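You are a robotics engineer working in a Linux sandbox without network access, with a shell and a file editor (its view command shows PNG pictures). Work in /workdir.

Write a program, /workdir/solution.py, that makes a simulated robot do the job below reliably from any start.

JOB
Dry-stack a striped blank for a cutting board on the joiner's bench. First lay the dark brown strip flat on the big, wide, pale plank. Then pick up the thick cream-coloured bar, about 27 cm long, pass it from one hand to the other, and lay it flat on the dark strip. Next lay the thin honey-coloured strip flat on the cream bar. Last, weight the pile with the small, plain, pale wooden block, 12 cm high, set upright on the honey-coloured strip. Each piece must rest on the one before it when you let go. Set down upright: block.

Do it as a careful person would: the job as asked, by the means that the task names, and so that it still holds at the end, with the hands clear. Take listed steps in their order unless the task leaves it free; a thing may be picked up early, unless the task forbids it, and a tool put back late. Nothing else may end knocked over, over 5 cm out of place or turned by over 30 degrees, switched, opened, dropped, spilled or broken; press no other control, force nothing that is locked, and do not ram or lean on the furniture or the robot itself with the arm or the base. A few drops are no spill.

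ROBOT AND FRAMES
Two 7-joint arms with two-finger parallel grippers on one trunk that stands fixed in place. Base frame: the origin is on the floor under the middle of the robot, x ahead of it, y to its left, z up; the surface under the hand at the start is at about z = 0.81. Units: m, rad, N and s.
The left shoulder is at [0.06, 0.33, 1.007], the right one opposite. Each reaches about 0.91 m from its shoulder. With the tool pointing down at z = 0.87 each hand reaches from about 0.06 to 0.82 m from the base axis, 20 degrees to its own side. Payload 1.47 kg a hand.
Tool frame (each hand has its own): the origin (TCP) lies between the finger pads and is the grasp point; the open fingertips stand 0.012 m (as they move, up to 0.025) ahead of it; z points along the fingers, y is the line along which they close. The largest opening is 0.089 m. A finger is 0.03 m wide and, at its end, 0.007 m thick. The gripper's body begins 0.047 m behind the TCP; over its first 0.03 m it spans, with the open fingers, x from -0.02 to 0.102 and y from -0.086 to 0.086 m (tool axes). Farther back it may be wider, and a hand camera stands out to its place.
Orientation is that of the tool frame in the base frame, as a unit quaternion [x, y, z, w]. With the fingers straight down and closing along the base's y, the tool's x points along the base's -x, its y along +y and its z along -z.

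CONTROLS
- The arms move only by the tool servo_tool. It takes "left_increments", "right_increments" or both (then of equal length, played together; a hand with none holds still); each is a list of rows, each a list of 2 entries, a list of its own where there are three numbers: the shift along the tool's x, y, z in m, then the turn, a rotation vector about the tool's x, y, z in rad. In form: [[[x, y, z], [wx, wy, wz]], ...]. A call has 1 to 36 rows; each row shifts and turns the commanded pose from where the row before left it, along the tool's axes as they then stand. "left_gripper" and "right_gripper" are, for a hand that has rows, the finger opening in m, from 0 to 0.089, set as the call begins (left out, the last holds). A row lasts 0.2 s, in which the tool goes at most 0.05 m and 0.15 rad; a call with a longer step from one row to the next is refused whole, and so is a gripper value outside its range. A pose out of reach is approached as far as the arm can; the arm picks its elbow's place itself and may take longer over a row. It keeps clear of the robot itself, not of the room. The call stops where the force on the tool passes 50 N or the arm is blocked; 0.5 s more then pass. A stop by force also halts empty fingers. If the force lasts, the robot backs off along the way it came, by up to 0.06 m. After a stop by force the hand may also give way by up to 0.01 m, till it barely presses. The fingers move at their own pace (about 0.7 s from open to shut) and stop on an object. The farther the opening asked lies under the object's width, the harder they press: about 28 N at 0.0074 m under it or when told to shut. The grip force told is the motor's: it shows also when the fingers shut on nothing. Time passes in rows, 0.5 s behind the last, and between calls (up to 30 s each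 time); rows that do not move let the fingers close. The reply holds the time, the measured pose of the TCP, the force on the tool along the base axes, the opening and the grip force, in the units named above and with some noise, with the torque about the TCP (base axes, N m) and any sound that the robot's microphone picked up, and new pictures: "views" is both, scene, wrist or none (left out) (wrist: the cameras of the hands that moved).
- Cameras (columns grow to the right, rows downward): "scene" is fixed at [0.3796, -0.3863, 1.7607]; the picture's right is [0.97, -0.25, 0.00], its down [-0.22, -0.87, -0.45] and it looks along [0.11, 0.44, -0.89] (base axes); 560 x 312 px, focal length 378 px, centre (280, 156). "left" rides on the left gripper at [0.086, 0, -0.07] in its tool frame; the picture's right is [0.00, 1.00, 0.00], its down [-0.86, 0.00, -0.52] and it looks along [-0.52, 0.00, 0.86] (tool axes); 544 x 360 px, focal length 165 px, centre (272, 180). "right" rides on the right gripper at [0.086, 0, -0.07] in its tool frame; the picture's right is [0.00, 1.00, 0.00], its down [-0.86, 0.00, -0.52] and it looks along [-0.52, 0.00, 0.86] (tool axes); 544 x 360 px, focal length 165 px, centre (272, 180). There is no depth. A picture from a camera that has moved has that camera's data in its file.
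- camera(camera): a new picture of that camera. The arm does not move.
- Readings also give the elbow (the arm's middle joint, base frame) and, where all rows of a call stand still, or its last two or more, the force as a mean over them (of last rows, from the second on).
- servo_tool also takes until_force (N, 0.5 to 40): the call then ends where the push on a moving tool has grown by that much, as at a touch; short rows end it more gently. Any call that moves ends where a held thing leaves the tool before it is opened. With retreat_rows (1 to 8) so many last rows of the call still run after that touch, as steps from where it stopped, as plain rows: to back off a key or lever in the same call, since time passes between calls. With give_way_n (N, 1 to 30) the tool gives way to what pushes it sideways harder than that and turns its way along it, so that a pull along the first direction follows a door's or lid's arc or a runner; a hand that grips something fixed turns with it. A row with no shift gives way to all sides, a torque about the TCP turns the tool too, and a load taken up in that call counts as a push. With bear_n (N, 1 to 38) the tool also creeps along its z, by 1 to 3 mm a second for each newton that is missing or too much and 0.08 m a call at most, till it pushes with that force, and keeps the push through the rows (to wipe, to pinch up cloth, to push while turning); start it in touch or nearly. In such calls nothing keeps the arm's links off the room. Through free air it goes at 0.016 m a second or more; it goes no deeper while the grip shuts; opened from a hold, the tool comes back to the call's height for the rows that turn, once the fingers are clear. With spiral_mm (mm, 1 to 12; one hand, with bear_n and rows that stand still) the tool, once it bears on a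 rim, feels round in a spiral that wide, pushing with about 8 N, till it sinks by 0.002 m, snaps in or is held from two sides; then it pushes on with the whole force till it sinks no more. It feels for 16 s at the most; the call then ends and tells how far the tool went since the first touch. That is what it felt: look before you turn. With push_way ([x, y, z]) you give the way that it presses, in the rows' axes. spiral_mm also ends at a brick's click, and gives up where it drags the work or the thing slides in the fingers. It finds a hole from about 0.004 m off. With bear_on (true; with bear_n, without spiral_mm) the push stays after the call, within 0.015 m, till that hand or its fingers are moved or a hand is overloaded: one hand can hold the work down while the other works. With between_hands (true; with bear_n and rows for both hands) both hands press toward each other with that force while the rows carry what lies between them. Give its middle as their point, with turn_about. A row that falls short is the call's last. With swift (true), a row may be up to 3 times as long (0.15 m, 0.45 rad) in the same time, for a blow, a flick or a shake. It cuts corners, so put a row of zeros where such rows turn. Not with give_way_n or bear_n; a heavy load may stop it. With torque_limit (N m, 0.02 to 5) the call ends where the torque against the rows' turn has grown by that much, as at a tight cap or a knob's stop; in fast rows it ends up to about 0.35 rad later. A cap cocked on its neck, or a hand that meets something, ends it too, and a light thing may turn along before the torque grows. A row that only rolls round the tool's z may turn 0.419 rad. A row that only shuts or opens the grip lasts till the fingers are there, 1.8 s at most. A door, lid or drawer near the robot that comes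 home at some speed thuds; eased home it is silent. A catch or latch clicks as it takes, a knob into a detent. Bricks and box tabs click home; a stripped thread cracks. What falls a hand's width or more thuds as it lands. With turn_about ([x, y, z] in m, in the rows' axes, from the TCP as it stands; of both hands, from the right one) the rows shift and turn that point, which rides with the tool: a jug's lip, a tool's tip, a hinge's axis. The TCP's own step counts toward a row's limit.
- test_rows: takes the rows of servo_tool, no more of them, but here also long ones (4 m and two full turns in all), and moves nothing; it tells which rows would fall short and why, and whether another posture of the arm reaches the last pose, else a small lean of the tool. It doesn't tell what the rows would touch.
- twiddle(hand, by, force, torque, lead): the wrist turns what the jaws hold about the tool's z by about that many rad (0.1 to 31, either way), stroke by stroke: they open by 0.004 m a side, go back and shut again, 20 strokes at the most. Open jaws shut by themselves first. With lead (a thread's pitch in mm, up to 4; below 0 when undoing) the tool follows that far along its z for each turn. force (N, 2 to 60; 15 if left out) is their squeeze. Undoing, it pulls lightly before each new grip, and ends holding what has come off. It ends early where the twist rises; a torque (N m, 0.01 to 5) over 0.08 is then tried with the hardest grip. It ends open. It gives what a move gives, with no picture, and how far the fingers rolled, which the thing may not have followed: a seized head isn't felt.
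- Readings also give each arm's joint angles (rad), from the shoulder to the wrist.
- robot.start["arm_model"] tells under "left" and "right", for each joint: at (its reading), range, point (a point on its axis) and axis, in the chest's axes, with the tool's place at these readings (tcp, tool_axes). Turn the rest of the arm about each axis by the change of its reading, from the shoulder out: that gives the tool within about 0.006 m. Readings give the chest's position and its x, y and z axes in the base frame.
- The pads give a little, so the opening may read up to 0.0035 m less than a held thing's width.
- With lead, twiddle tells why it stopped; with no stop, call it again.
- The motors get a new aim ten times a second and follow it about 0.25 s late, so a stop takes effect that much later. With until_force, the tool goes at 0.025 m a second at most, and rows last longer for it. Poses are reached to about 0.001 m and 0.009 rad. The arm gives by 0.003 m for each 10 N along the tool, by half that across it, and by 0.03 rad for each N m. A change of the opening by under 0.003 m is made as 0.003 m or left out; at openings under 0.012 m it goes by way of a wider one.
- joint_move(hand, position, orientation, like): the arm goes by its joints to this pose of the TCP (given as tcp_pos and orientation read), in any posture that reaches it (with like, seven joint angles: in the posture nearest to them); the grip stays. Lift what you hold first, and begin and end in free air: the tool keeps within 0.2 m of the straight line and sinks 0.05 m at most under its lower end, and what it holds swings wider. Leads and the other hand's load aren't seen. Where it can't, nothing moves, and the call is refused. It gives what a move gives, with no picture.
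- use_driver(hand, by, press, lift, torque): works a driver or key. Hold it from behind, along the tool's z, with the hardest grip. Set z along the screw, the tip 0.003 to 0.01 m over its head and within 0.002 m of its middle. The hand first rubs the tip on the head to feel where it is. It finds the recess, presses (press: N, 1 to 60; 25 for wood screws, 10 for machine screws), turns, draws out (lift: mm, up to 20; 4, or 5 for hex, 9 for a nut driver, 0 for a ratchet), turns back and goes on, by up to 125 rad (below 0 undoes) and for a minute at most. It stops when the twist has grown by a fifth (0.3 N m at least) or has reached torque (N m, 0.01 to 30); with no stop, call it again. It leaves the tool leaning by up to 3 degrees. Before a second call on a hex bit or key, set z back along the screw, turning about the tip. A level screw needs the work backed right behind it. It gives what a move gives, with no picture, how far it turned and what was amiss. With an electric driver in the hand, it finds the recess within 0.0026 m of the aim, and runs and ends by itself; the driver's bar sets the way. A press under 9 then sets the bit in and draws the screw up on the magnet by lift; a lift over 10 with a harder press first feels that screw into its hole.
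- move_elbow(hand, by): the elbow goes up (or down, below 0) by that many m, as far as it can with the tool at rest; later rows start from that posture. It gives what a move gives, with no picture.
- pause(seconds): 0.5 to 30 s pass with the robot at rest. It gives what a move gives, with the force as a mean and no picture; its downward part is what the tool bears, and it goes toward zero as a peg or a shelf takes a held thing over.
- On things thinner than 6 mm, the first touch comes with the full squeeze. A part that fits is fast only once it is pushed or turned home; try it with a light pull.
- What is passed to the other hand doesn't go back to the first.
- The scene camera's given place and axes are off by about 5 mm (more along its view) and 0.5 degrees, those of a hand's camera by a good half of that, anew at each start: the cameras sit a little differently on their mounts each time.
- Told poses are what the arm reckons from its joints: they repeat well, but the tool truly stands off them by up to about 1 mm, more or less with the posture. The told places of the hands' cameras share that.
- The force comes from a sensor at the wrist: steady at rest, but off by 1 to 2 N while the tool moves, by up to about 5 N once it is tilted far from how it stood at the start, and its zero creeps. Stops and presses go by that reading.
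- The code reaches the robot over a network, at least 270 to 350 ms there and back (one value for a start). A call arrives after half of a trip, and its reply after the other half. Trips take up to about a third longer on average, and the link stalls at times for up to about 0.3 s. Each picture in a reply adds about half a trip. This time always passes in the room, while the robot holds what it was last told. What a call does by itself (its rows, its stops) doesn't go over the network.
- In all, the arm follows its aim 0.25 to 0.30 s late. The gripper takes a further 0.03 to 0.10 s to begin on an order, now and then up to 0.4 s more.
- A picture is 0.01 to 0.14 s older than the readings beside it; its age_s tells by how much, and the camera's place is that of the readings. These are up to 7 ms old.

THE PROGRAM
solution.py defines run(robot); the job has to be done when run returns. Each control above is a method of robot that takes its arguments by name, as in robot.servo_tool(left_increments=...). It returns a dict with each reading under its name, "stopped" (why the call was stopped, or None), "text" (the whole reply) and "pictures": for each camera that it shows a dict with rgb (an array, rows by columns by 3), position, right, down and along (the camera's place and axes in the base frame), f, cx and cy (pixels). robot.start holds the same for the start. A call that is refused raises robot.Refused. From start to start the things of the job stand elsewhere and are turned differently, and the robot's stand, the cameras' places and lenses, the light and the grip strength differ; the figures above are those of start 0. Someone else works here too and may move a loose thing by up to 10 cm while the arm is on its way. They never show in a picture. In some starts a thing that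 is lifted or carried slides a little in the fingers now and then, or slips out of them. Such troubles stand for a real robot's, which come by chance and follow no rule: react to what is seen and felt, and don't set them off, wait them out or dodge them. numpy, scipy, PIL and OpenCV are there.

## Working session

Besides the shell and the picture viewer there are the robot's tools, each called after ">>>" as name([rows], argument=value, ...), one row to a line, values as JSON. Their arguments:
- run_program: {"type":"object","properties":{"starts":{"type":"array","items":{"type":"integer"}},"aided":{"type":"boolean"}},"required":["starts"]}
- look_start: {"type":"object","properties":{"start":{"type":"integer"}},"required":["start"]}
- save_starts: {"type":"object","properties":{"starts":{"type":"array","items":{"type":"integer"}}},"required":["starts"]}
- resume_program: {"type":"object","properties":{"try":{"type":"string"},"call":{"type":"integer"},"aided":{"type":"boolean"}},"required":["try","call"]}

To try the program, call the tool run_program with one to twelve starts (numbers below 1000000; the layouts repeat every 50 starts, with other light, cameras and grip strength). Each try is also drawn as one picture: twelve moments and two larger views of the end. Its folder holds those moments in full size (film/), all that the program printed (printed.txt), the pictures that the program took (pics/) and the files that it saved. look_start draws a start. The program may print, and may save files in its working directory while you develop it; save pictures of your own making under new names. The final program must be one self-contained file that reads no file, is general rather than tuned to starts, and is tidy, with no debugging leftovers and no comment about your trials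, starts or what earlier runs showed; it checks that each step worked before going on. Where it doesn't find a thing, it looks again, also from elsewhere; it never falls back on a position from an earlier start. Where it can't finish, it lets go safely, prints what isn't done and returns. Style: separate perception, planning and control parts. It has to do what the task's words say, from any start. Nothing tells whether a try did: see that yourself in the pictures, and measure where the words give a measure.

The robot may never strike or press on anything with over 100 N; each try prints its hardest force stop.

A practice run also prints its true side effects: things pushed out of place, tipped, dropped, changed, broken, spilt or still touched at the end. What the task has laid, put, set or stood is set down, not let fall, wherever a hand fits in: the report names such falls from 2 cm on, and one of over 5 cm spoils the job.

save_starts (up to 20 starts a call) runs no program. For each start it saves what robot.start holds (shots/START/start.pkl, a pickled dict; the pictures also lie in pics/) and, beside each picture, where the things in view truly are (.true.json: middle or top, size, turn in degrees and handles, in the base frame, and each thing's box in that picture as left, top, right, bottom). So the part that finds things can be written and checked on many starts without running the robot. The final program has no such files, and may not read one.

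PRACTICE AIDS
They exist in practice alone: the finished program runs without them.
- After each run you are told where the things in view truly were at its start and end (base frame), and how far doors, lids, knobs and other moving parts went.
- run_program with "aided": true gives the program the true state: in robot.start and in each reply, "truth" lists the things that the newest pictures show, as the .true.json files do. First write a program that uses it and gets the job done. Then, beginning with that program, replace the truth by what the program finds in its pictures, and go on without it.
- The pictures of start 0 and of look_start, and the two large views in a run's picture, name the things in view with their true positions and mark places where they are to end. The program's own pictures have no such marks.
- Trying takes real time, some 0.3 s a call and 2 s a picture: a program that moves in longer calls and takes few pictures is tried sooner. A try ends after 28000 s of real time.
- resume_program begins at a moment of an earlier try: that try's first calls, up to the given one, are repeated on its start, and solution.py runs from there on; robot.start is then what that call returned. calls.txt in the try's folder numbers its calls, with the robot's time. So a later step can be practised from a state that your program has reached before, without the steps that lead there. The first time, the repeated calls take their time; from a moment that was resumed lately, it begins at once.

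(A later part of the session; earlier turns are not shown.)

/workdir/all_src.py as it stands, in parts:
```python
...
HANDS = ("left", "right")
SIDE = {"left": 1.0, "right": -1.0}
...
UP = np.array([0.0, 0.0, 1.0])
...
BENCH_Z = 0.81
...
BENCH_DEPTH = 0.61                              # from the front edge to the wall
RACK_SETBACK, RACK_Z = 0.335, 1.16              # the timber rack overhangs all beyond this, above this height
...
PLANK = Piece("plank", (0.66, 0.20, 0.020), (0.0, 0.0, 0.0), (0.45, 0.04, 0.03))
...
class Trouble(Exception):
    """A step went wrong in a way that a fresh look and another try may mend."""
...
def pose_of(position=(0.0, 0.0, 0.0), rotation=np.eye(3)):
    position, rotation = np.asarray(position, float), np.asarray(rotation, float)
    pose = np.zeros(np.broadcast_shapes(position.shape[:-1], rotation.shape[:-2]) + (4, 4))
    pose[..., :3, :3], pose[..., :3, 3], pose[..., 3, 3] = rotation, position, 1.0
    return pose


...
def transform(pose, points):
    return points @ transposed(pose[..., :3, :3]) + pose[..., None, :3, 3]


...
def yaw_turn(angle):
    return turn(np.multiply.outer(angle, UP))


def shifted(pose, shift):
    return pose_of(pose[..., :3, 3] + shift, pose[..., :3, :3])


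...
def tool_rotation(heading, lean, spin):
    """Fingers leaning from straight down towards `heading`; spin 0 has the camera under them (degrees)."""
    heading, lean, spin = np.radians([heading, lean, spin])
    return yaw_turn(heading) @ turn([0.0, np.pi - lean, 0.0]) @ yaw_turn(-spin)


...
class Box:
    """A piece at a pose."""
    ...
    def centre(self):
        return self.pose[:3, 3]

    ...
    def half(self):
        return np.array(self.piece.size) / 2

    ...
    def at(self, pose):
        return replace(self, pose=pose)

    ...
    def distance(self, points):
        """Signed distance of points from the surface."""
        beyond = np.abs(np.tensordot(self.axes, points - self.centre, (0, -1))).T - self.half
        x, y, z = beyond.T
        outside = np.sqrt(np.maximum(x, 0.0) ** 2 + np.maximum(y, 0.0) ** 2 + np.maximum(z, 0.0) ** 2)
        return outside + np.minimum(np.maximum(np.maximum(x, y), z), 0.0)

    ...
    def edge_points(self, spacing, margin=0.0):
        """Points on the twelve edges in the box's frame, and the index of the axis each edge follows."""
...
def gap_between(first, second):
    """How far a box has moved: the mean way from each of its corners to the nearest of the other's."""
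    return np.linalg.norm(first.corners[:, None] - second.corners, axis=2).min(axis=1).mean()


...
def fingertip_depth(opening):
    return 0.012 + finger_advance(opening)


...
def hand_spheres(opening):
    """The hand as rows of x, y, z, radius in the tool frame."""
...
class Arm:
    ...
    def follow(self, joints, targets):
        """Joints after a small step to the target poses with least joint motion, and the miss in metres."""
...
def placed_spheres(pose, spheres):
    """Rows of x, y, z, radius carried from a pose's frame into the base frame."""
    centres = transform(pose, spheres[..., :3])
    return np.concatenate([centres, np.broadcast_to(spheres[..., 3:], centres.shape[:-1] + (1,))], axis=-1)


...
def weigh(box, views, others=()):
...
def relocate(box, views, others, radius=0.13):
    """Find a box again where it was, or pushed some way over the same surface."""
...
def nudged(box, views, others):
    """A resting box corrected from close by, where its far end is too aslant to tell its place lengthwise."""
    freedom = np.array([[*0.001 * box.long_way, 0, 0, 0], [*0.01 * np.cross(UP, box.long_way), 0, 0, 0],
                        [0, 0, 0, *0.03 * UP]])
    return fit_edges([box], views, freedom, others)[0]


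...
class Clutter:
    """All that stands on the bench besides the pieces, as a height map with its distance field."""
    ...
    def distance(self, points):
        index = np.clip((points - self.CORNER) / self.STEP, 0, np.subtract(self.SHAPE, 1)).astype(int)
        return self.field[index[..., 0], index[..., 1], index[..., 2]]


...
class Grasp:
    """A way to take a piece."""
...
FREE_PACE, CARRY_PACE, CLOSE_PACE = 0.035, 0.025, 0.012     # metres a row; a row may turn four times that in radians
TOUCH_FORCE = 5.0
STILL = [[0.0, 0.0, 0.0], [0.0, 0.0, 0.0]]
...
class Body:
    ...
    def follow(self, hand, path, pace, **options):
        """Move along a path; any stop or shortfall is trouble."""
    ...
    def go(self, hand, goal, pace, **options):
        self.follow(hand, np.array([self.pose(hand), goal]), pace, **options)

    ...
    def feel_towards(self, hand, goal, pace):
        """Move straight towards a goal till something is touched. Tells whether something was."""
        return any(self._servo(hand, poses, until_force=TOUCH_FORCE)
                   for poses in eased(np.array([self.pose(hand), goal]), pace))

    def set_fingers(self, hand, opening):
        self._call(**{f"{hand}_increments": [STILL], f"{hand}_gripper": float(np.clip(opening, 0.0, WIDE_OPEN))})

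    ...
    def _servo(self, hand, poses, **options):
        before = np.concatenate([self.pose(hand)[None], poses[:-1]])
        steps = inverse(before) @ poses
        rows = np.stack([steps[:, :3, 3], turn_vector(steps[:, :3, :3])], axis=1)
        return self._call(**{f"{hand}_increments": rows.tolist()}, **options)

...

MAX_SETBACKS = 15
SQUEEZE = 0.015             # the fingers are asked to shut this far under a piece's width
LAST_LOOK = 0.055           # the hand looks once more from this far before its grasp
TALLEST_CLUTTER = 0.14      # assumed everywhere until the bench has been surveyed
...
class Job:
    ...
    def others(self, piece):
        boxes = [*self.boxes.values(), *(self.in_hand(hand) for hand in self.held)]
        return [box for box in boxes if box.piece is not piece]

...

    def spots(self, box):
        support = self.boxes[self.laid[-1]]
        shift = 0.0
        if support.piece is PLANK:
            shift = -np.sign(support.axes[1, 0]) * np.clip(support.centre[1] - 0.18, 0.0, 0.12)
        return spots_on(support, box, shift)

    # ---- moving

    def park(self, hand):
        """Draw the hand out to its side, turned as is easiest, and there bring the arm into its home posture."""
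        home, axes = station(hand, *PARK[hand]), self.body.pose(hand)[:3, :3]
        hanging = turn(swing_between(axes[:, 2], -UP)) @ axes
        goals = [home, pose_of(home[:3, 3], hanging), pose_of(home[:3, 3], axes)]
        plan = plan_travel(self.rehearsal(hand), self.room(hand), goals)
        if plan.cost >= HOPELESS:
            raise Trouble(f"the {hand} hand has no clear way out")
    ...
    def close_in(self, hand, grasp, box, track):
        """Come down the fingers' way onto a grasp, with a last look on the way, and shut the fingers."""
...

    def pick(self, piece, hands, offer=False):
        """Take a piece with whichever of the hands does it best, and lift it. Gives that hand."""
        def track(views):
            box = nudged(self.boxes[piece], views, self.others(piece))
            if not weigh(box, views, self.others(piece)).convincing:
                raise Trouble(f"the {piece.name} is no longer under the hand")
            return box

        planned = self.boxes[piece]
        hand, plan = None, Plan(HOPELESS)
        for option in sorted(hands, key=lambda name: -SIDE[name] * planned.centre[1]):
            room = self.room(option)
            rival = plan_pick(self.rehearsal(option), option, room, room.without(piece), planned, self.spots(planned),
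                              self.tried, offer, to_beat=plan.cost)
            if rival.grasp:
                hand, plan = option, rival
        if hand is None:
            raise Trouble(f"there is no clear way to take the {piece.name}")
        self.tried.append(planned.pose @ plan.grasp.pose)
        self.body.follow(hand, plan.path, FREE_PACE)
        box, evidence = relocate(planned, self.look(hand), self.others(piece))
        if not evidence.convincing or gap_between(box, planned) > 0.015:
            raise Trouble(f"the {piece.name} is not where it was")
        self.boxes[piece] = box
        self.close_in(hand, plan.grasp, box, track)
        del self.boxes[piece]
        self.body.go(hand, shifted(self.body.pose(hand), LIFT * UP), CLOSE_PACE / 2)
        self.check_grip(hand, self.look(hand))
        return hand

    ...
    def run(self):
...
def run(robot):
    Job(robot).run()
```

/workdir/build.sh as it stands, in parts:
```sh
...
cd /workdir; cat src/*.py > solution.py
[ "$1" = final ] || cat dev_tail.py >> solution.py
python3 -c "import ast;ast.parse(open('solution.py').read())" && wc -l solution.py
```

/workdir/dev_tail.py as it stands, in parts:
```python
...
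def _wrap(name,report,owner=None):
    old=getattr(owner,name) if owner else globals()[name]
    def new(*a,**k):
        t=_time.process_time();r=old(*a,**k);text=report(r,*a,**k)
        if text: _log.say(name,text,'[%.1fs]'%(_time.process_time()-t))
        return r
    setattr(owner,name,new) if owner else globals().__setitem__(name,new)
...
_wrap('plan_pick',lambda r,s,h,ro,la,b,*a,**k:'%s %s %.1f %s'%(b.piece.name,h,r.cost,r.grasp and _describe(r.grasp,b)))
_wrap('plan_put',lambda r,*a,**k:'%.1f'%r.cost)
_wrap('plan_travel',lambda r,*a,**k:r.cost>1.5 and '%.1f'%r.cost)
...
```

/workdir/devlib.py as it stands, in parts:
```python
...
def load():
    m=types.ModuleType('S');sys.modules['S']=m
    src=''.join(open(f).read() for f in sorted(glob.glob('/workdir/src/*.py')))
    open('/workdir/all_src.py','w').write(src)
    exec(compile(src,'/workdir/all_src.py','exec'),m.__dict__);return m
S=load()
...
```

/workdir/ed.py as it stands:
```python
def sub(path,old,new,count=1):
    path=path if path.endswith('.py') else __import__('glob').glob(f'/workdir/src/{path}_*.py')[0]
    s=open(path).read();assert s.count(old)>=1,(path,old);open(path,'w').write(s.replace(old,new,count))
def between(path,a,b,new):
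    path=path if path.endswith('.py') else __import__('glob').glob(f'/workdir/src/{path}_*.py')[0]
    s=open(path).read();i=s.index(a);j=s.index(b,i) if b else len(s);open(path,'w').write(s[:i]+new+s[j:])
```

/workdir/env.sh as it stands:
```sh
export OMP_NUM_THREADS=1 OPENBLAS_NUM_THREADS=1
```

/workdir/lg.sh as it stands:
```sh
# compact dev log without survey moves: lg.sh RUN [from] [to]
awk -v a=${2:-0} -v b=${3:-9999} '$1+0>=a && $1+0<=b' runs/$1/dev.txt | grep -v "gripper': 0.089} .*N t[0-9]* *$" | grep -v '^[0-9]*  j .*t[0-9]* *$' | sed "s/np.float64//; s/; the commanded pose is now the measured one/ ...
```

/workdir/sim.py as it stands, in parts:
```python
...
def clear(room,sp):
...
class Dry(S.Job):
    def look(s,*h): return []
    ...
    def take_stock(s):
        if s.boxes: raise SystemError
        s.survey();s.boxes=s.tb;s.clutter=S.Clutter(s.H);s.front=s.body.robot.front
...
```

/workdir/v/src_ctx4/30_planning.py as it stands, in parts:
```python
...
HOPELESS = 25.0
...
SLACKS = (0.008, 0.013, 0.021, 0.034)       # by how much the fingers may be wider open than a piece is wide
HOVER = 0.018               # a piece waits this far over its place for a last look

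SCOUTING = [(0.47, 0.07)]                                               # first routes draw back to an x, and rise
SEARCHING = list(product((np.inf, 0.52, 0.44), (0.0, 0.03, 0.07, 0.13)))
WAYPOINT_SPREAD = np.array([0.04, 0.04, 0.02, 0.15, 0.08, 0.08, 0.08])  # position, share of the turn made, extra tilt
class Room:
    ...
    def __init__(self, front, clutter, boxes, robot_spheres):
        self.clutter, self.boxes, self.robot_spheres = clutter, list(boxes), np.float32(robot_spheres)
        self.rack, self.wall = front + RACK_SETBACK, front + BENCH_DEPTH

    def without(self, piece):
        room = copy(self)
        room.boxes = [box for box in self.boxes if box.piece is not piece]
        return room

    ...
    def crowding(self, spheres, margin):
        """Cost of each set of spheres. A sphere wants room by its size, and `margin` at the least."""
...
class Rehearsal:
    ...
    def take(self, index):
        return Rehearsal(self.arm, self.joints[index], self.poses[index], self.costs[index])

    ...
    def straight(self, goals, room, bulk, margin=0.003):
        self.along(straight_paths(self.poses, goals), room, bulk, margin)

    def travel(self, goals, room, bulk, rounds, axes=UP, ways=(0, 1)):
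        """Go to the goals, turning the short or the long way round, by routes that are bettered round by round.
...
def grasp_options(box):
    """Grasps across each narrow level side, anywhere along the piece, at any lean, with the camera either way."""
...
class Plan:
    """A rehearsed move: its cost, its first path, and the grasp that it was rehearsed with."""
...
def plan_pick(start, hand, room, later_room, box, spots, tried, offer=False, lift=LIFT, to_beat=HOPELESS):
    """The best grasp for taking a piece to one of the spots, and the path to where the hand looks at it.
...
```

View /workdir/v/a.png

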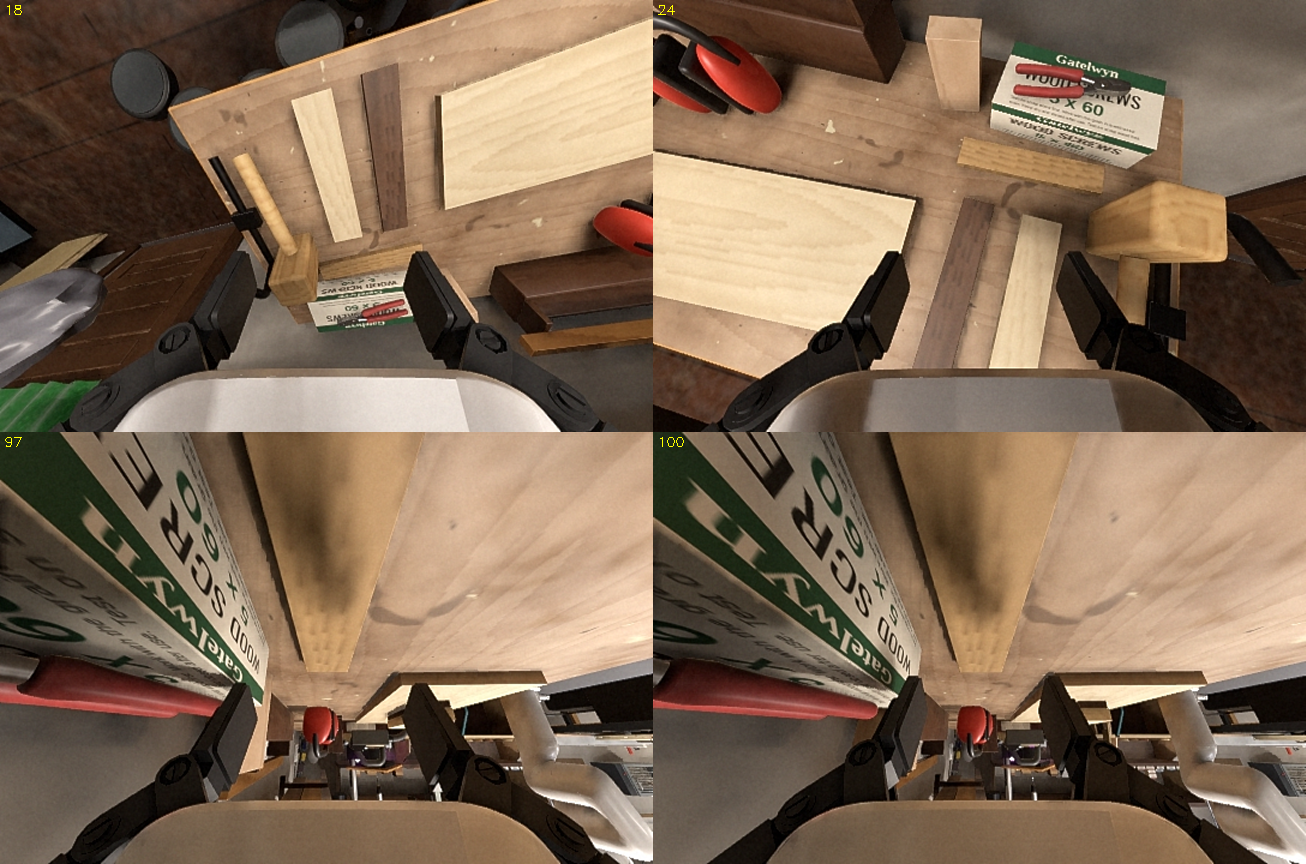

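```bash
cd /workdir && . ./env.sh && python3 - <<'E'
from ed import *
sub('30','''HOVER = 0.018               # a piece waits this far over its place for a last look
''','''HOVER = 0.018               # a piece waits this far over its place for a last look
AWKWARD = 10.0              # a flat piece that costs more to take is first drawn into the open
DRAG_OPENING, DRAG_HOVER = 0.02, 0.04
''')
sub('30','''        self.rack, self.wall = front + RACK_SETBACK, front + BENCH_DEPTH
''','''        self.front, self.rack, self.wall = front, front + RACK_SETBACK, front + BENCH_DEPTH
''')
open('src/30_planning.py','a').write('''def roomier_shift(box, room):
    """The slide, clear all the way and rather towards the robot, after which a flat piece is easiest to take."""
    grasps = sorted(grasp_options(box), key=lambda grasp: grasp.cost)[:60]
    hands = placed_spheres(box.pose @ [grasp.pose for grasp in grasps],
                           np.array([hand_spheres(grasp.opening) for grasp in grasps]))
    rim = transform(box.pose, box.edge_points(0.01)[0])
    rim = rim[rim[:, 2] > box.centre[2]]

    def cost(shift):
        swept = rim + np.linspace(0.3, 1.0, 5)[:, None, None] * shift
        clearance = min(thing.distance(swept).min() for thing in (room.clutter, *room.boxes))
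        return (room.crowding(hands + (*shift, 0.0), 0.003).min() + 400 * max(0.012 - clearance, 0.0)
                + 8 * np.linalg.norm((box.centre + shift)[:2] - (room.front + 0.18, -0.1)))

    headings = yaw_turn(np.radians(np.arange(0, 360, 15)))[:, :, 0]
    return min((heading * length for heading, length in product(headings, (0.03, 0.06, 0.1))), key=cost)


def plan_drag(start, room, box, shift):
    """The path to where the fingertips hover over a flat piece, to press on its middle and draw it by `shift`."""
    def rehearse(presses, rounds):
        rehearsal, bulk = start.take([0] * len(presses)), np.array([hand_spheres(DRAG_OPENING)] * len(presses))
        paths = rehearsal.travel(shifted(presses, DRAG_HOVER * UP), room, bulk, rounds)
        for step in (0.0, shift, shift + DRAG_HOVER * UP):
            rehearsal.straight(shifted(presses, step), room.without(box.piece), bulk)
        return rehearsal.costs, paths

    axes = np.array([tool_rotation(*angles) for angles in product(range(-90, 91, 30), (15, 35, 55), (0, 180))])
    lowest_corner = fingertip_depth(DRAG_OPENING) * axes[..., 2] - 0.015 * np.sign(axes[:, 2, :1]) * axes[..., 0]
    presses = pose_of(box.centre + box.half[box.vertical] * UP - lowest_corner, axes)
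    costs, paths = rehearse(presses[np.argsort(rehearse(presses, 0)[0])[:6]], 8)
    return Plan(costs.min(), paths[costs.argmin()])


''')
between('50','    def pick(self','        self.tried.append(planned.pose @ plan.grasp.pose)\n        self.body.follow(hand','''    def approach(self, hand, plan, piece, **options):
        """Follow a plan's path to a resting piece, and make sure that it still lies there."""
        self.body.follow(hand, plan.path, FREE_PACE, **options)
        box, evidence = relocate(self.boxes[piece], self.look(hand), self.others(piece))
        if not evidence.convincing or gap_between(box, self.boxes[piece]) > 0.015:
            raise Trouble(f"the {piece.name} is not where it was")
        self.boxes[piece] = box

    def draw_out(self, piece):
        """Press the fingertips on a flat piece that is hemmed in, and draw it into the open if a hand can."""
        box = self.boxes[piece]
        shift = roomier_shift(box, self.room(HANDS[0], other_arm=False).without(piece))
        hand, plan = min(((hand, plan_drag(self.rehearsal(hand), self.room(hand), box, shift)) for hand in HANDS),
                         key=lambda pair: pair[1].cost)
        if plan.cost > AWKWARD:
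            return
        self.approach(hand, plan, piece, **{f"{hand}_gripper": DRAG_OPENING})
        if self.body.feel_towards(hand, shifted(self.body.pose(hand), -(DRAG_HOVER + 0.006) * UP), 0.002):
            self.body.rub(hand, shift)
            self.boxes[piece] = box.at(shifted(box.pose, shift))
        self.body.go(hand, shifted(self.body.pose(hand), DRAG_HOVER * UP), CLOSE_PACE)
        self.park(hand)
        self.tried.clear()
        self.take_stock()

    def pick(self, piece, hands, offer=False):
        """Take a piece with whichever of the hands does it best, and lift it. Gives that hand."""
        def track(views):
            box = nudged(self.boxes[piece], views, self.others(piece))
            if not weigh(box, views, self.others(piece)).convincing:
                raise Trouble(f"the {piece.name} is no longer under the hand")
            return box

        box = self.boxes[piece]
        draggable = box.top < BENCH_Z + 0.08 and box.bottom < self.boxes[PLANK].top + 0.004
        hand, plan = self.choose_grasp(box, hands, offer, AWKWARD if draggable else HOPELESS)
        if draggable and (hand is None or len(self.tried) >= MAX_FUMBLES):
            self.draw_out(piece)
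            hand, plan = self.choose_grasp(self.boxes[piece], hands, offer, HOPELESS)
        if hand is None:
            raise Trouble(f"there is no clear way to take the {piece.name}")
''')
between('50','        self.tried.append(planned.pose @ plan.grasp.pose)\n        self.body.follow(hand','        del self.boxes[piece]','''        self.tried.append(self.boxes[piece].pose @ plan.grasp.pose)
        self.approach(hand, plan, piece)
        self.close_in(hand, plan.grasp, self.boxes[piece], track)
''')
sub('50','''    # ---- moving
''','''    def choose_grasp(self, box, hands, offer, to_beat):
        """The hand that takes a resting piece best, and its plan; no hand if none does it for less than `to_beat`."""
        chosen, best = None, Plan(to_beat)
        for hand in sorted(hands, key=lambda name: -SIDE[name] * box.centre[1]):
            room = self.room(hand)
            plan = plan_pick(self.rehearsal(hand), hand, room, room.without(box.piece), box, self.spots(box),
                             self.tried, offer, to_beat=best.cost)
            if plan.grasp:
                chosen, best = hand, plan
        return chosen, best

    # ---- moving
''')
sub('50','MAX_SETBACKS = 15\n','MAX_SETBACKS = 15\nMAX_FUMBLES = 4             # after so many grasps tried, a flat piece is drawn elsewhere\n')
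sub('40','''    def set_fingers''','''    def rub(self, hand, shift):
        """From a touch, move level by `shift` while bearing down."""
        pose = self.pose(hand)
        down = -pose[2, :3]
        self._servo(hand, np.array([pose] * 3), bear_n=RUB_FORCE, push_way=down.tolist())
        self.go(hand, shifted(self.pose(hand), shift), CLOSE_PACE / 2, bear_n=RUB_FORCE, push_way=down.tolist())

    def set_fingers''')
sub('40','TOUCH_FORCE = 5.0','TOUCH_FORCE, RUB_FORCE = 5.0, 10.0')
sub('dev_tail.py',"_wrap('plan_put'","_wrap('plan_drag',lambda r,s,ro,b,sh:'%.1f %s'%(r.cost,np.round(sh,3)))\n_wrap('plan_put'")
E
sed -n 1,60p sim.py; ./build.sh
```

```text
"""Kinematic dry run of the job with true boxes instead of perception."""
from devlib import *
import json,time,os
def things_of(n):
    T={}
    for f in glob.glob(f'shots/{n}/pics/*.true.json'):
        for t in json.load(open(f))['things']: T[t['name']]=t
    return T
def model_clutter(n):
    f=f'runs/005_start{n}/clutter.pkl'
    if os.path.exists(f):
        H=pickle.load(open(f,'rb'));return np.where(H>1.1,0,H)
    for f in sorted(glob.glob(f'runs/*_start{n}/snap.pkl')):
        sn=pickle.load(open(f,'rb'))
        if sn: return sn[0]['H']
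    T=things_of(n);c=S.Clutter.cells()[:,:,0,:2];H=np.zeros(c.shape[:2])
    m=np.array(T['joiner mallet']['centre'][:2]) if 'joiner mallet' in T else np.array([.48,-.4])
    def put(ctr,size,yaw,top):
        l=np.abs((c-ctr)@S.yaw_turn(np.radians(yaw))[:2,:2]);H[(l<np.array(size)/2+.004).all(-1)]=top
    put(m,(.26,.03),0,.86);put(m+(.09,0),(.08,.085),0,.94);put(m+(.08,-.074),(.08,.05),0,.94)
    put(m+(.176,.696),(.161,.085),-75,.94);put(m+(.136,.891),(.09,.09),0,.94);put(m+(.296,.106),(.25,.13),-94,.88)
    return H
VERBOSE=int(os.environ.get('V',0))
def clear(room,sp):
    p,r=sp[...,:3],sp[...,3];x,z=p[...,0],p[...,2]
    D={'rack':np.hypot(np.maximum(room.rack-x,0),np.maximum(S.RACK_Z-z,0)),'clut':room.clutter.distance(p),'wall':room.wall-x,'own':room.robot_distance(p)}
    for b in room.boxes: D[b.piece.name[:5]]=b.distance(p)
    o=[]
    for k,d in D.items():
        d=d-r;lim=np.where(r<.009,-.001,.006) if k not in('clut','wall','rack') else .008
        if (d<lim).any(): i=np.unravel_index(np.argmin(np.where(d<lim,d,9)),d.shape);n=i[-1];o.append('%s %.0f(%s)'%(k,d[i]*1e3,'arm%d'%n if n<11 else 'blade' if n<29 else 'link%d'%((n-29)%5) if n<39 else 'mid%d'%(n-39) if n<46 else 'load'))
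    return ' '.join(o)
class Fake:
    class Refused(Exception): pass
    def __init__(s,n):
        s.start=pickle.load(open(f'shots/{n}/start.pkl','rb'));s.st=dict(s.start);s.arms={h:S.Arm(h,s.start) for h in S.HANDS};s.rows=0;s.calls=0
        T=things_of(n);s.front=T['long pine plank']['centre'][0]-.48 if 'long pine plank' in T else .29 if n in(18,32) else .34
    def pause(s,seconds): return s.st
    def joint_move(s,hand,position,orientation,like):
        q=np.array(like)[None];A=s.arms[hand];goal=S.pose_of(position,Rotation.from_quat(orientation).as_matrix())
        for P in S.straight_paths(A.tool_pose(q),goal[None],12)[0]: q,e=A.follow(q,P[None])
        s.st={**s.st,hand+'_joint angles':q[0],hand+'_tcp_pos':np.array(position),hand+'_orientation':orientation};return s.st
    def servo_tool(s,until_force=None,**k):
        st=dict(s.st);st['stopped']=None;s.calls+=1
        for h in S.HANDS:
            q=np.array(st[h+'_joint angles'])[None];P=s.arms[h].tool_pose(q)[0]
            rows=k.get(h+'_increments',[]);assert len(rows)<=36;SP=[]
            for a,w in rows:
                assert np.linalg.norm(a)<=.05 and np.linalg.norm(w)<=.15
                P=P@S.pose_of(a,S.turn(w));q,e=s.arms[h].follow(q,P[None]);s.rows+=1
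                if VERBOSE and s.job.boxes:
                    loc=S.hand_spheres(k.get(h+'_gripper',st[h+'_opening']) if len(rows)>1 else st[h+'_opening'])
                    if h in s.job.held: p,g=s.job.held[h];loc=np.vstack([loc,S.placed_spheres(S.inverse(g.pose),np.pad(S.Box(p,np.eye(4)).edge_points(.02)[0],((0,0),(0,1))))])
                    SP.append(np.vstack([s.arms[h].spheres(q[0]),S.placed_spheres(P,loc)]))
                if until_force and s.job.held.get(h):
                    p,g=s.job.held[h];b=S.Box(p,P@S.inverse(g.pose))
                    if b.bottom<S.settled(b,s.job.others(p)).bottom: st['stopped']='touch';break
            P=s.arms[h].tool_pose(q)[0]
            if len(SP)>1 and clear(s.job.room(h),np.array(SP)): print('   ',h[0],len(s.job.laid),len(rows),P[:3,3].round(3),q[0].round(1),clear(s.job.room(h),np.array(SP)))
            st[h+'_joint angles']=q[0];st[h+'_tcp_pos']=P[:3,3];st[h+'_orientation']=Rotation.from_matrix(P[:3,:3]).as_quat()
1704 solution.py
```

```bash
cd /workdir && . ./env.sh && cat > st.py <<'E'
"""A Job restored from a snapshot of a run."""
from devlib import *
P={p.name:p for p in S.PILE}
def restore(run,i,last=False):
    L=pickle.load(open(f'runs/{run}/log.pkl','rb'));sn=[s for s in pickle.load(open(f'runs/{run}/snap.pkl','rb')) if s['i']==i][0]
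    class R: start=L[0][2]
    j=S.Job(R());j.body.readings=[r for n,k,r in L[:i+1] if n!='camera'][-1]
    j.boxes={P[n]:S.Box(P[n],x) for n,x in sn['boxes'].items()};j.held={h:(P[n],S.Grasp(**g)) for h,(n,g) in sn['held'].items()}
    j.laid=[P[n] for n in sn['laid']];j.front=sn['front'];j.clutter=S.Clutter(sn['H']);return j
E
python3 - <<'E'
from st import *
import time
j=restore('011_start38',94);box=j.boxes[S.OAK];t=time.time()
sh=S.roomier_shift(box,j.room('left',False).without(S.OAK));print(sh,time.time()-t)
for h in S.HANDS:
    p=S.plan_drag(j.rehearsal(h),j.room(h),box,sh);print(h,p.cost,p.path is not None and p.path[-1].round(2),time.time()-t)
b2=box.at(S.shifted(box.pose,sh));j.boxes[S.OAK]=b2
h,p=j.choose_grasp(b2,S.HANDS,False,25);print(h,p.cost,time.time()-t)
E
```

```text
[-0.05        0.08660254  0.        ] 0.32570815086364746
left 3.033728684795201 [[ 0.29 -0.87  0.41  0.73]
 [-0.5  -0.5  -0.71 -0.22]
 [ 0.82 -0.   -0.57  0.89]
 [ 0.    0.    0.    1.  ]] 3.3768205642700195
right 0.6101493080407131 [[ 0.29 -0.87  0.41  0.73]
 [-0.5  -0.5  -0.71 -0.22]
 [ 0.82 -0.   -0.57  0.89]
 [ 0.    0.    0.    1.  ]] 3.7035722732543945
left 1.76615996568654 11.49655532836914
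```

>>> run_program(starts=[38,26,0,2], aided=true)

```text
start 38: the program ran to its end; ended at 441 s after 180 calls; force stops 0; side effects: none; picture: runs/012_start38/film.png
truly, at the start (base frame, m): walnut strip middle [0.515, -0.16, 0.817], turned 0.0 degrees; maple plank middle [0.505, 0.256, 0.82], turned -86.0 degrees; maple offcut middle [0.515, -0.26, 0.821], turned 0.0 degrees; oak strip middle [0.739, -0.226, 0.817], turned 92.0 degrees; beech block middle [0.84, -0.076, 0.87], turned -169.0 degrees; joiner mallet middle [0.559, -0.376, 0.875], turned -90.0 degrees; bench holdfast middle [0.561, -0.45, 0.879], turned -90.0 degrees
truly, at the end (base frame, m): walnut strip middle [0.51, 0.18, 0.837], turned 94.0 degrees; maple plank middle [0.505, 0.256, 0.82], turned -86.0 degrees; maple offcut middle [0.509, 0.179, 0.855], turned 95.0 degrees; oak strip middle [0.509, 0.179, 0.873], turned 95.0 degrees; beech block middle [0.509, 0.179, 0.94], turned -174.0 degrees; belt sander middle [0.527, 0.718, 0.912], turned -90.0 degrees; bench holdfast middle [0.561, -0.45, 0.879], turned -90.0 degrees; joiner mallet middle [0.559, -0.376, 0.875], turned -90.0 degrees; dowel jig middle [0.695, 0.515, 0.875], turned -85.0 degrees; wood shaving middle [0.482, 0.875, 0.828], turned 141.0 degrees; aluminium track middle [0.7, 0.83, 1.175], turned -90.0 degrees
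The dark strip is laid.
The cream bar is laid.
Setback: the right hand fell short of its goal.
The honey strip is laid.
The block is laid.

start 26: the program ran to its end; ended at 534 s after 229 calls; force stops 0; side effects: none; picture: runs/012_start26/film.png
truly, at the start (base frame, m): walnut strip middle [0.48, -0.178, 0.817], turned 0.0 degrees; maple plank middle [0.46, 0.202, 0.82], turned -91.0 degrees; maple offcut middle [0.456, -0.283, 0.821], turned -5.0 degrees; oak strip middle [0.839, -0.067, 0.817], turned 179.0 degrees; beech block middle [0.753, 0.058, 0.87], turned -177.0 degrees; joiner mallet middle [0.524, -0.394, 0.875], turned -90.0 degrees; bench holdfast middle [0.526, -0.468, 0.879], turned -90.0 degrees; ear muffs middle [0.7, 0.302, 0.878], turned -75.0 degrees
truly, at the end (base frame, m): walnut strip middle [0.461, 0.18, 0.837], turned 89.0 degrees; maple plank middle [0.46, 0.202, 0.82], turned -91.0 degrees; maple offcut middle [0.461, 0.177, 0.855], turned 89.0 degrees; oak strip middle [0.461, 0.179, 0.873], turned -92.0 degrees; belt sander middle [0.527, 0.668, 0.912], turned -90.0 degrees; joiner mallet middle [0.524, -0.394, 0.875], turned -90.0 degrees; bench holdfast middle [0.526, -0.468, 0.879], turned -90.0 degrees; wood shaving middle [0.485, 0.79, 0.839], turned 12.0 degrees; wood shaving middle [0.502, 0.814, 0.848], turned -171.0 degrees; wood shaving middle [0.465, 0.807, 0.819], turned -117.0 degrees; dowel jig middle [0.66, 0.497, 0.875], turned -85.0 degrees; wood shaving middle [0.482, 0.825, 0.828], turned 141.0 degrees; wood shaving middle [0.522, 0.839, 0.85], turned 66.0 degrees; aluminium track middle [0.7, 0.78, 1.175], turned -90.0 degrees; wood shaving middle [0.466, 0.842, 0.819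], turned -2.0 degrees; wood shaving middle [0.504, 0.848, 0.833], turned 48.0 degrees
Setback: the right hand was stopped: stopped in row 12 (right hand): the held thing left the tool; the commanded pose is now the measured one.
Setback: the right hand was stopped: stopped in row 11 (right hand): the held thing left the tool; the commanded pose is now the measured one.
The dark strip is laid.
The cream bar is laid.
The honey strip is laid.
The block is laid.

start 0: the program ran to its end; ended at 339 s after 142 calls; force stops 0; side effects: none; picture: runs/012_start0/film.png
truly, at the start (base frame, m): walnut strip middle [0.531, -0.16, 0.817], turned 0.0 degrees; maple plank middle [0.481, 0.246, 0.82], turned 90.0 degrees; maple offcut middle [0.551, -0.251, 0.821], turned -7.0 degrees; oak strip middle [0.701, -0.012, 0.817], turned -132.0 degrees; beech block middle [0.661, 0.156, 0.87], turned 155.0 degrees; joiner mallet middle [0.575, -0.376, 0.875], turned -90.0 degrees
truly, at the end (base frame, m): walnut strip middle [0.481, 0.181, 0.837], turned 90.0 degrees; maple plank middle [0.481, 0.246, 0.82], turned 90.0 degrees; maple offcut middle [0.481, 0.179, 0.855], turned 90.0 degrees; oak strip middle [0.479, 0.18, 0.873], turned -91.0 degrees; beech block middle [0.481, 0.179, 0.94], turned 179.0 degrees; belt sander middle [0.527, 0.718, 0.912], turned -90.0 degrees; bench holdfast middle [0.577, -0.45, 0.879], turned -90.0 degrees; joiner mallet middle [0.575, -0.376, 0.875], turned -90.0 degrees; dowel jig middle [0.711, 0.515, 0.875], turned -85.0 degrees; wood shaving middle [0.482, 0.875, 0.828], turned 141.0 degrees; aluminium track middle [0.7, 0.83, 1.175], turned -90.0 degrees
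The dark strip is laid.
The cream bar is laid.
The honey strip is laid.
The block is laid.

start 2: the program ran to its end; ended at 342 s after 142 calls; force stops 0; side effects: none; picture: runs/012_start2/film.png
truly, at the start (base frame, m): walnut strip middle [0.427, -0.21, 0.817], turned 0.0 degrees; maple plank middle [0.424, 0.224, 0.82], turned 89.0 degrees; maple offcut middle [0.427, -0.31, 0.821], turned 0.0 degrees; oak strip middle [0.637, -0.16, 0.817], turned -90.0 degrees; beech block middle [0.659, 0.023, 0.87], turned -76.0 degrees; joiner mallet middle [0.471, -0.426, 0.875], turned -90.0 degrees; long pine plank middle [0.72, 0.2, 1.202], turned -90.0 degrees; bench holdfast middle [0.473, -0.5, 0.879], turned -90.0 degrees; ear muffs middle [0.647, 0.27, 0.878], turned -75.0 degrees; pliers middle [0.76, -0.302, 0.878], turned -82.0 degrees; long padauk plank middle [0.68, 0.4, 1.235], turned -90.0 degrees
truly, at the end (base frame, m): walnut strip middle [0.424, 0.181, 0.837], turned 89.0 degrees; maple plank middle [0.424, 0.224, 0.82], turned 89.0 degrees; maple offcut middle [0.423, 0.181, 0.855], turned 90.0 degrees; oak strip middle [0.423, 0.181, 0.873], turned -91.0 degrees; beech block middle [0.424, 0.179, 0.94], turned 0.0 degrees; belt sander middle [0.427, 0.668, 0.912], turned -90.0 degrees; belt sander switch middle [0.37, 0.721, 0.894], turned to -0.0 degrees (shut 0.0, open 50.0); joiner mallet middle [0.471, -0.426, 0.875], turned -90.0 degrees; belt sander rear roller middle [0.34, 0.711, 0.838], turned to 0.0 degrees (shut 0.0, open 360.0); bench holdfast middle [0.473, -0.5, 0.879], turned -90.0 degrees; aluminium track middle [0.6, 0.78, 1.175], turned -90.0 degrees; wood shaving middle [0.385, 0.79,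 0.839], turned 12.0 degrees; wood shaving middle [0.366, 0.771, 0.82], turned 171.0 degrees; belt sander front roller middle [0.54, 0.711, 0.838], turned to 0.0 degrees (shut 0.0, open 360.0); wood shaving middle [0.402, 0.772, 0.82], turned 127.0 degrees; wood shaving middle [0.42, 0.789, 0.839], turned 18.0 degrees
truly, parts that move: belt sander switch turns from 0 (shut) to 50 (open) degrees: -0 at the start, -0 to -0 on the way, -0 at the end; belt sander rear roller turns from 0 (shut) to 360 (open) degrees: 0 at the start, 0 to 0 on the way, 0 at the end; belt sander front roller turns from 0 (shut) to 360 (open) degrees: 0 at the start, 0 to 0 on the way, 0 at the end
The dark strip is laid.
The cream bar is laid.
The honey strip is laid.
The block is laid.
```

```bash
cd /workdir; sh lg.sh 012_start38 92 150 | cut -c1-170; grep -n "Setback" -B4 runs/012_start26/dev.txt | cut -c1-200;  grep "find_fallen\|TRUTH" runs/012_start26/dev.txt
```

```text
94 relocate plank 3v moved 1.4 err(0.5 -0.5 0.0 | 0.0) e0.62 t0.91 s0.95 =0.62 [1.5s]
94 relocate cream bar 3v moved 1.1 err(1.4 0.6 0.0 | -0.1) e0.42 t0.97 s1.00 =0.42 [0.5s]
94 ## The cream bar is laid.
94 plan_pick honey strip right 10.0 None [0.6s]
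94 plan_pick honey strip left 10.0 None [0.4s]
94 plan_drag 3.0 [-0.05 0.087 0. ] [3.1s]
94 plan_drag 0.6 [-0.05 0.087 0. ] [0.4s]
95 . r 27 {g: 0.02} [ 0.733 -0.216 0.89 ] F [ 0.5 -1. 0.6] op 0.0204 0N t239 
96 relocate honey strip 1v moved 1.1 err(-0.5 -0.2 0.0 | -0.2) e0.50 t0.65 s0.44 =0.45 [0.4s]
97 . r 26 {'until_force': 5.0} [ 0.733 -0.216 0.851] F [ 0.6 -0.7 1.5] op 0.0204 0N t246 stopped in row 25 (right hand): TOUCH; the commanded pose now lies on the row's l
98 . r 3 {'bear_n': 10.0, 'push_way': [-0.8183831871634641, -0.0005042410272110276, 0.5746726935475157]} [ 0.733 -0.216 0.851] F [-3.6 -1.3 9.8] op 0.0204 1N t247 
99 TRUTH honey strip [0.739, -0.226, 0.817] 92.0 -> [0.692, -0.142, 0.817] 91.0 0
99 . r 19 {'bear_n': 10.0, 'push_way': [-0.8183831871634641, -0.0005042410272110276, 0.5746726935475157]} [ 0.685 -0.131 0.851] F [ 1.8 -2.7 10.1] op 0.0204 0N t252 
100 . r 6 [ 0.683 -0.13 0.884] F [ 0.7 -1. 0.7] op 0.0204 0N t254 
100 ## Setback: the right hand fell short of its goal.
132 relocate plank 12v moved 0.7 err(1.1 -0.6 0.0 | -0.0) e0.61 t0.88 s1.00 =0.61 [3.2s]
132 relocate cream bar 12v moved 0.9 err(1.5 -0.3 0.0 | -0.2) e0.45 t0.89 s1.00 =0.45 [1.3s]
132 relocate block 12v moved 0.2 err(0.5 -1.2 0.0 | -0.7) e0.50 t0.92 s1.00 =0.50 [1.1s]
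132 relocate honey strip 12v moved 2.9 err(-0.2 -0.4 0.0 | -0.3) e0.48 t0.91 s1.00 =0.48 [1.3s]
132 plan_pick honey strip right 2.7 w50+21 off-20 lean34 camT [4.0s]
132 plan_pick honey strip left 1.8 w50+34 off+0 lean52 camT [3.6s]
133 . l 26 [ 0.689 -0.047 0.912] F [-0.2 0.4 0. ] op 0.0884 0N t337 
134 relocate honey strip 1v moved 1.1 err(0.6 0.3 0.0 | -0.2) e0.59 t0.81 s1.00 =0.59 [0.4s]
135 . l 1 {g: 0.084} [ 0.69 -0.048 0.912] F [0.2 0. 0.7] op 0.0836 0N t339 
136 . l 8 [ 0.69 -0.097 0.872] F [-0.1 -0.1 0.6] op 0.0836 0N t341 
137 nudged honey strip moved 0.3 err(0.4 0.3 0.0 | -0.3) e0.60 t0.68 s0.79 =0.59 [0.0s]
138 . l 3 [ 0.691 -0.102 0.869] F [-0.2 -0.2 0.5] op 0.0836 0N t343 
139 . l 15 {'until_force': 5.0} [ 0.692 -0.141 0.839] F [-0.3 0.1 0.2] op 0.0836 0N t347 
140 . l 1 {g: 0.035} [ 0.692 -0.14 0.839] F [-0.3 -0.2 1. ] op 0.0500 28N t349 
141 . l 7 [ 0.692 -0.14 0.865] F [ 0.2 0.1 -0.6] op 0.0500 28N t351 
142 check_grip left err(1.0 0.7 -0.4 | -0.4) tilt 0.2/0 e0.59 t0.53 s0.42 =0.45 [0.0s]
142 plan_put 0.4 [0.3s]
143 . l 16 [0.591 0.186 0.924] F [ 0.2 0. -0.7] op 0.0500 28N t356 
145 check_grip left err(-0.5 0.8 4.7 | 0.1) tilt 2.7/0 e0.59 t0.55 s0.39 =0.45 [0.0s]
145 relocate plank 2v moved 0.3 err(1.0 -0.4 0.0 | -0.0) e0.59 t0.84 s0.33 =0.49 [1.2s]
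145 nudged plank moved 0.3 err(1.0 -0.4 0.0 | -0.0) e0.59 t0.84 s0.33 =0.49 [0.0s]
145 relocate cream bar 2v moved 5.5 err(0.4 5.1 0.0 | -0.2) e0.39 t0.91 s0.45 =0.37 [0.4s]
145 nudged cream bar moved 0.5 err(1.0 -0.3 0.0 | -0.3) e0.35 t0.92 s0.45 =0.33 [0.0s]
146 . l 9 [0.51 0.18 0.908] F [ 0.4 -0.2 -0.9] op 0.0500 28N t361 
147 check_grip left err(0.3 0.6 -0.2 | -0.8) tilt 1.9/2 e0.68 t0.52 s0.42 =0.51 [0.0s]
148 . l 4 [0.51 0.179 0.913] F [ 0. 0.2 -0.6] op 0.0500 28N t363 
149 . l 27 {'until_force': 5.0} [0.509 0.18 0.895] F [0.4 0. 1.2] op 0.0500 28N t368 stopped in row 19 (left hand): TOUCH; the commanded pose now lies on the row's line, 
150 . l 1 {g: 0.084} [0.509 0.18 0.895] F [0.4 0.1 1.1] op 0.0844 0N t370 
29-37  . r 7  [ 0.479 -0.178  0.861] F [ 0.  -0.4 -1.2] op 0.0501 22N t99  
30-38 check_grip right err(-0.8 -0.3 -0.5 | 0.1) tilt 0.5/0 e0.52 t0.36 s0.38 =0.30 [0.0s]
31-38 plan_put 0.5 [0.5s]
32-39  . r 19  [0.418 0.041 0.89 ] F [-0.1 -0.4 -0.1] op 0.0348 0N t103 stopped in row 12 (right hand): the held thing left the tool; the commanded pose is now the measured one 
33:39 ## Setback: the right hand was stopped: stopped in row 12 (right hand): the held thing left the tool; the commanded pose is now the measured one.
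--
69-80  . r 7  [ 0.434 -0.022  0.882] F [-0.3 -0.1 -1.4] op 0.0501 22N t195  
70-81 check_grip right err(-0.6 -0.7 0.3 | -0.1) tilt 1.2/0 e0.68 t0.62 s0.43 =0.58 [0.0s]
71-81 plan_put 0.3 [0.3s]
72-82  . r 11  [0.38  0.18  0.892] F [ 0.  -0.4 -0.2] op 0.0348 0N t199 stopped in row 11 (right hand): the held thing left the tool; the commanded pose is now the measured one 
73:82 ## Setback: the right hand was stopped: stopped in row 11 (right hand): the held thing left the tool; the commanded pose is now the measured one.
```

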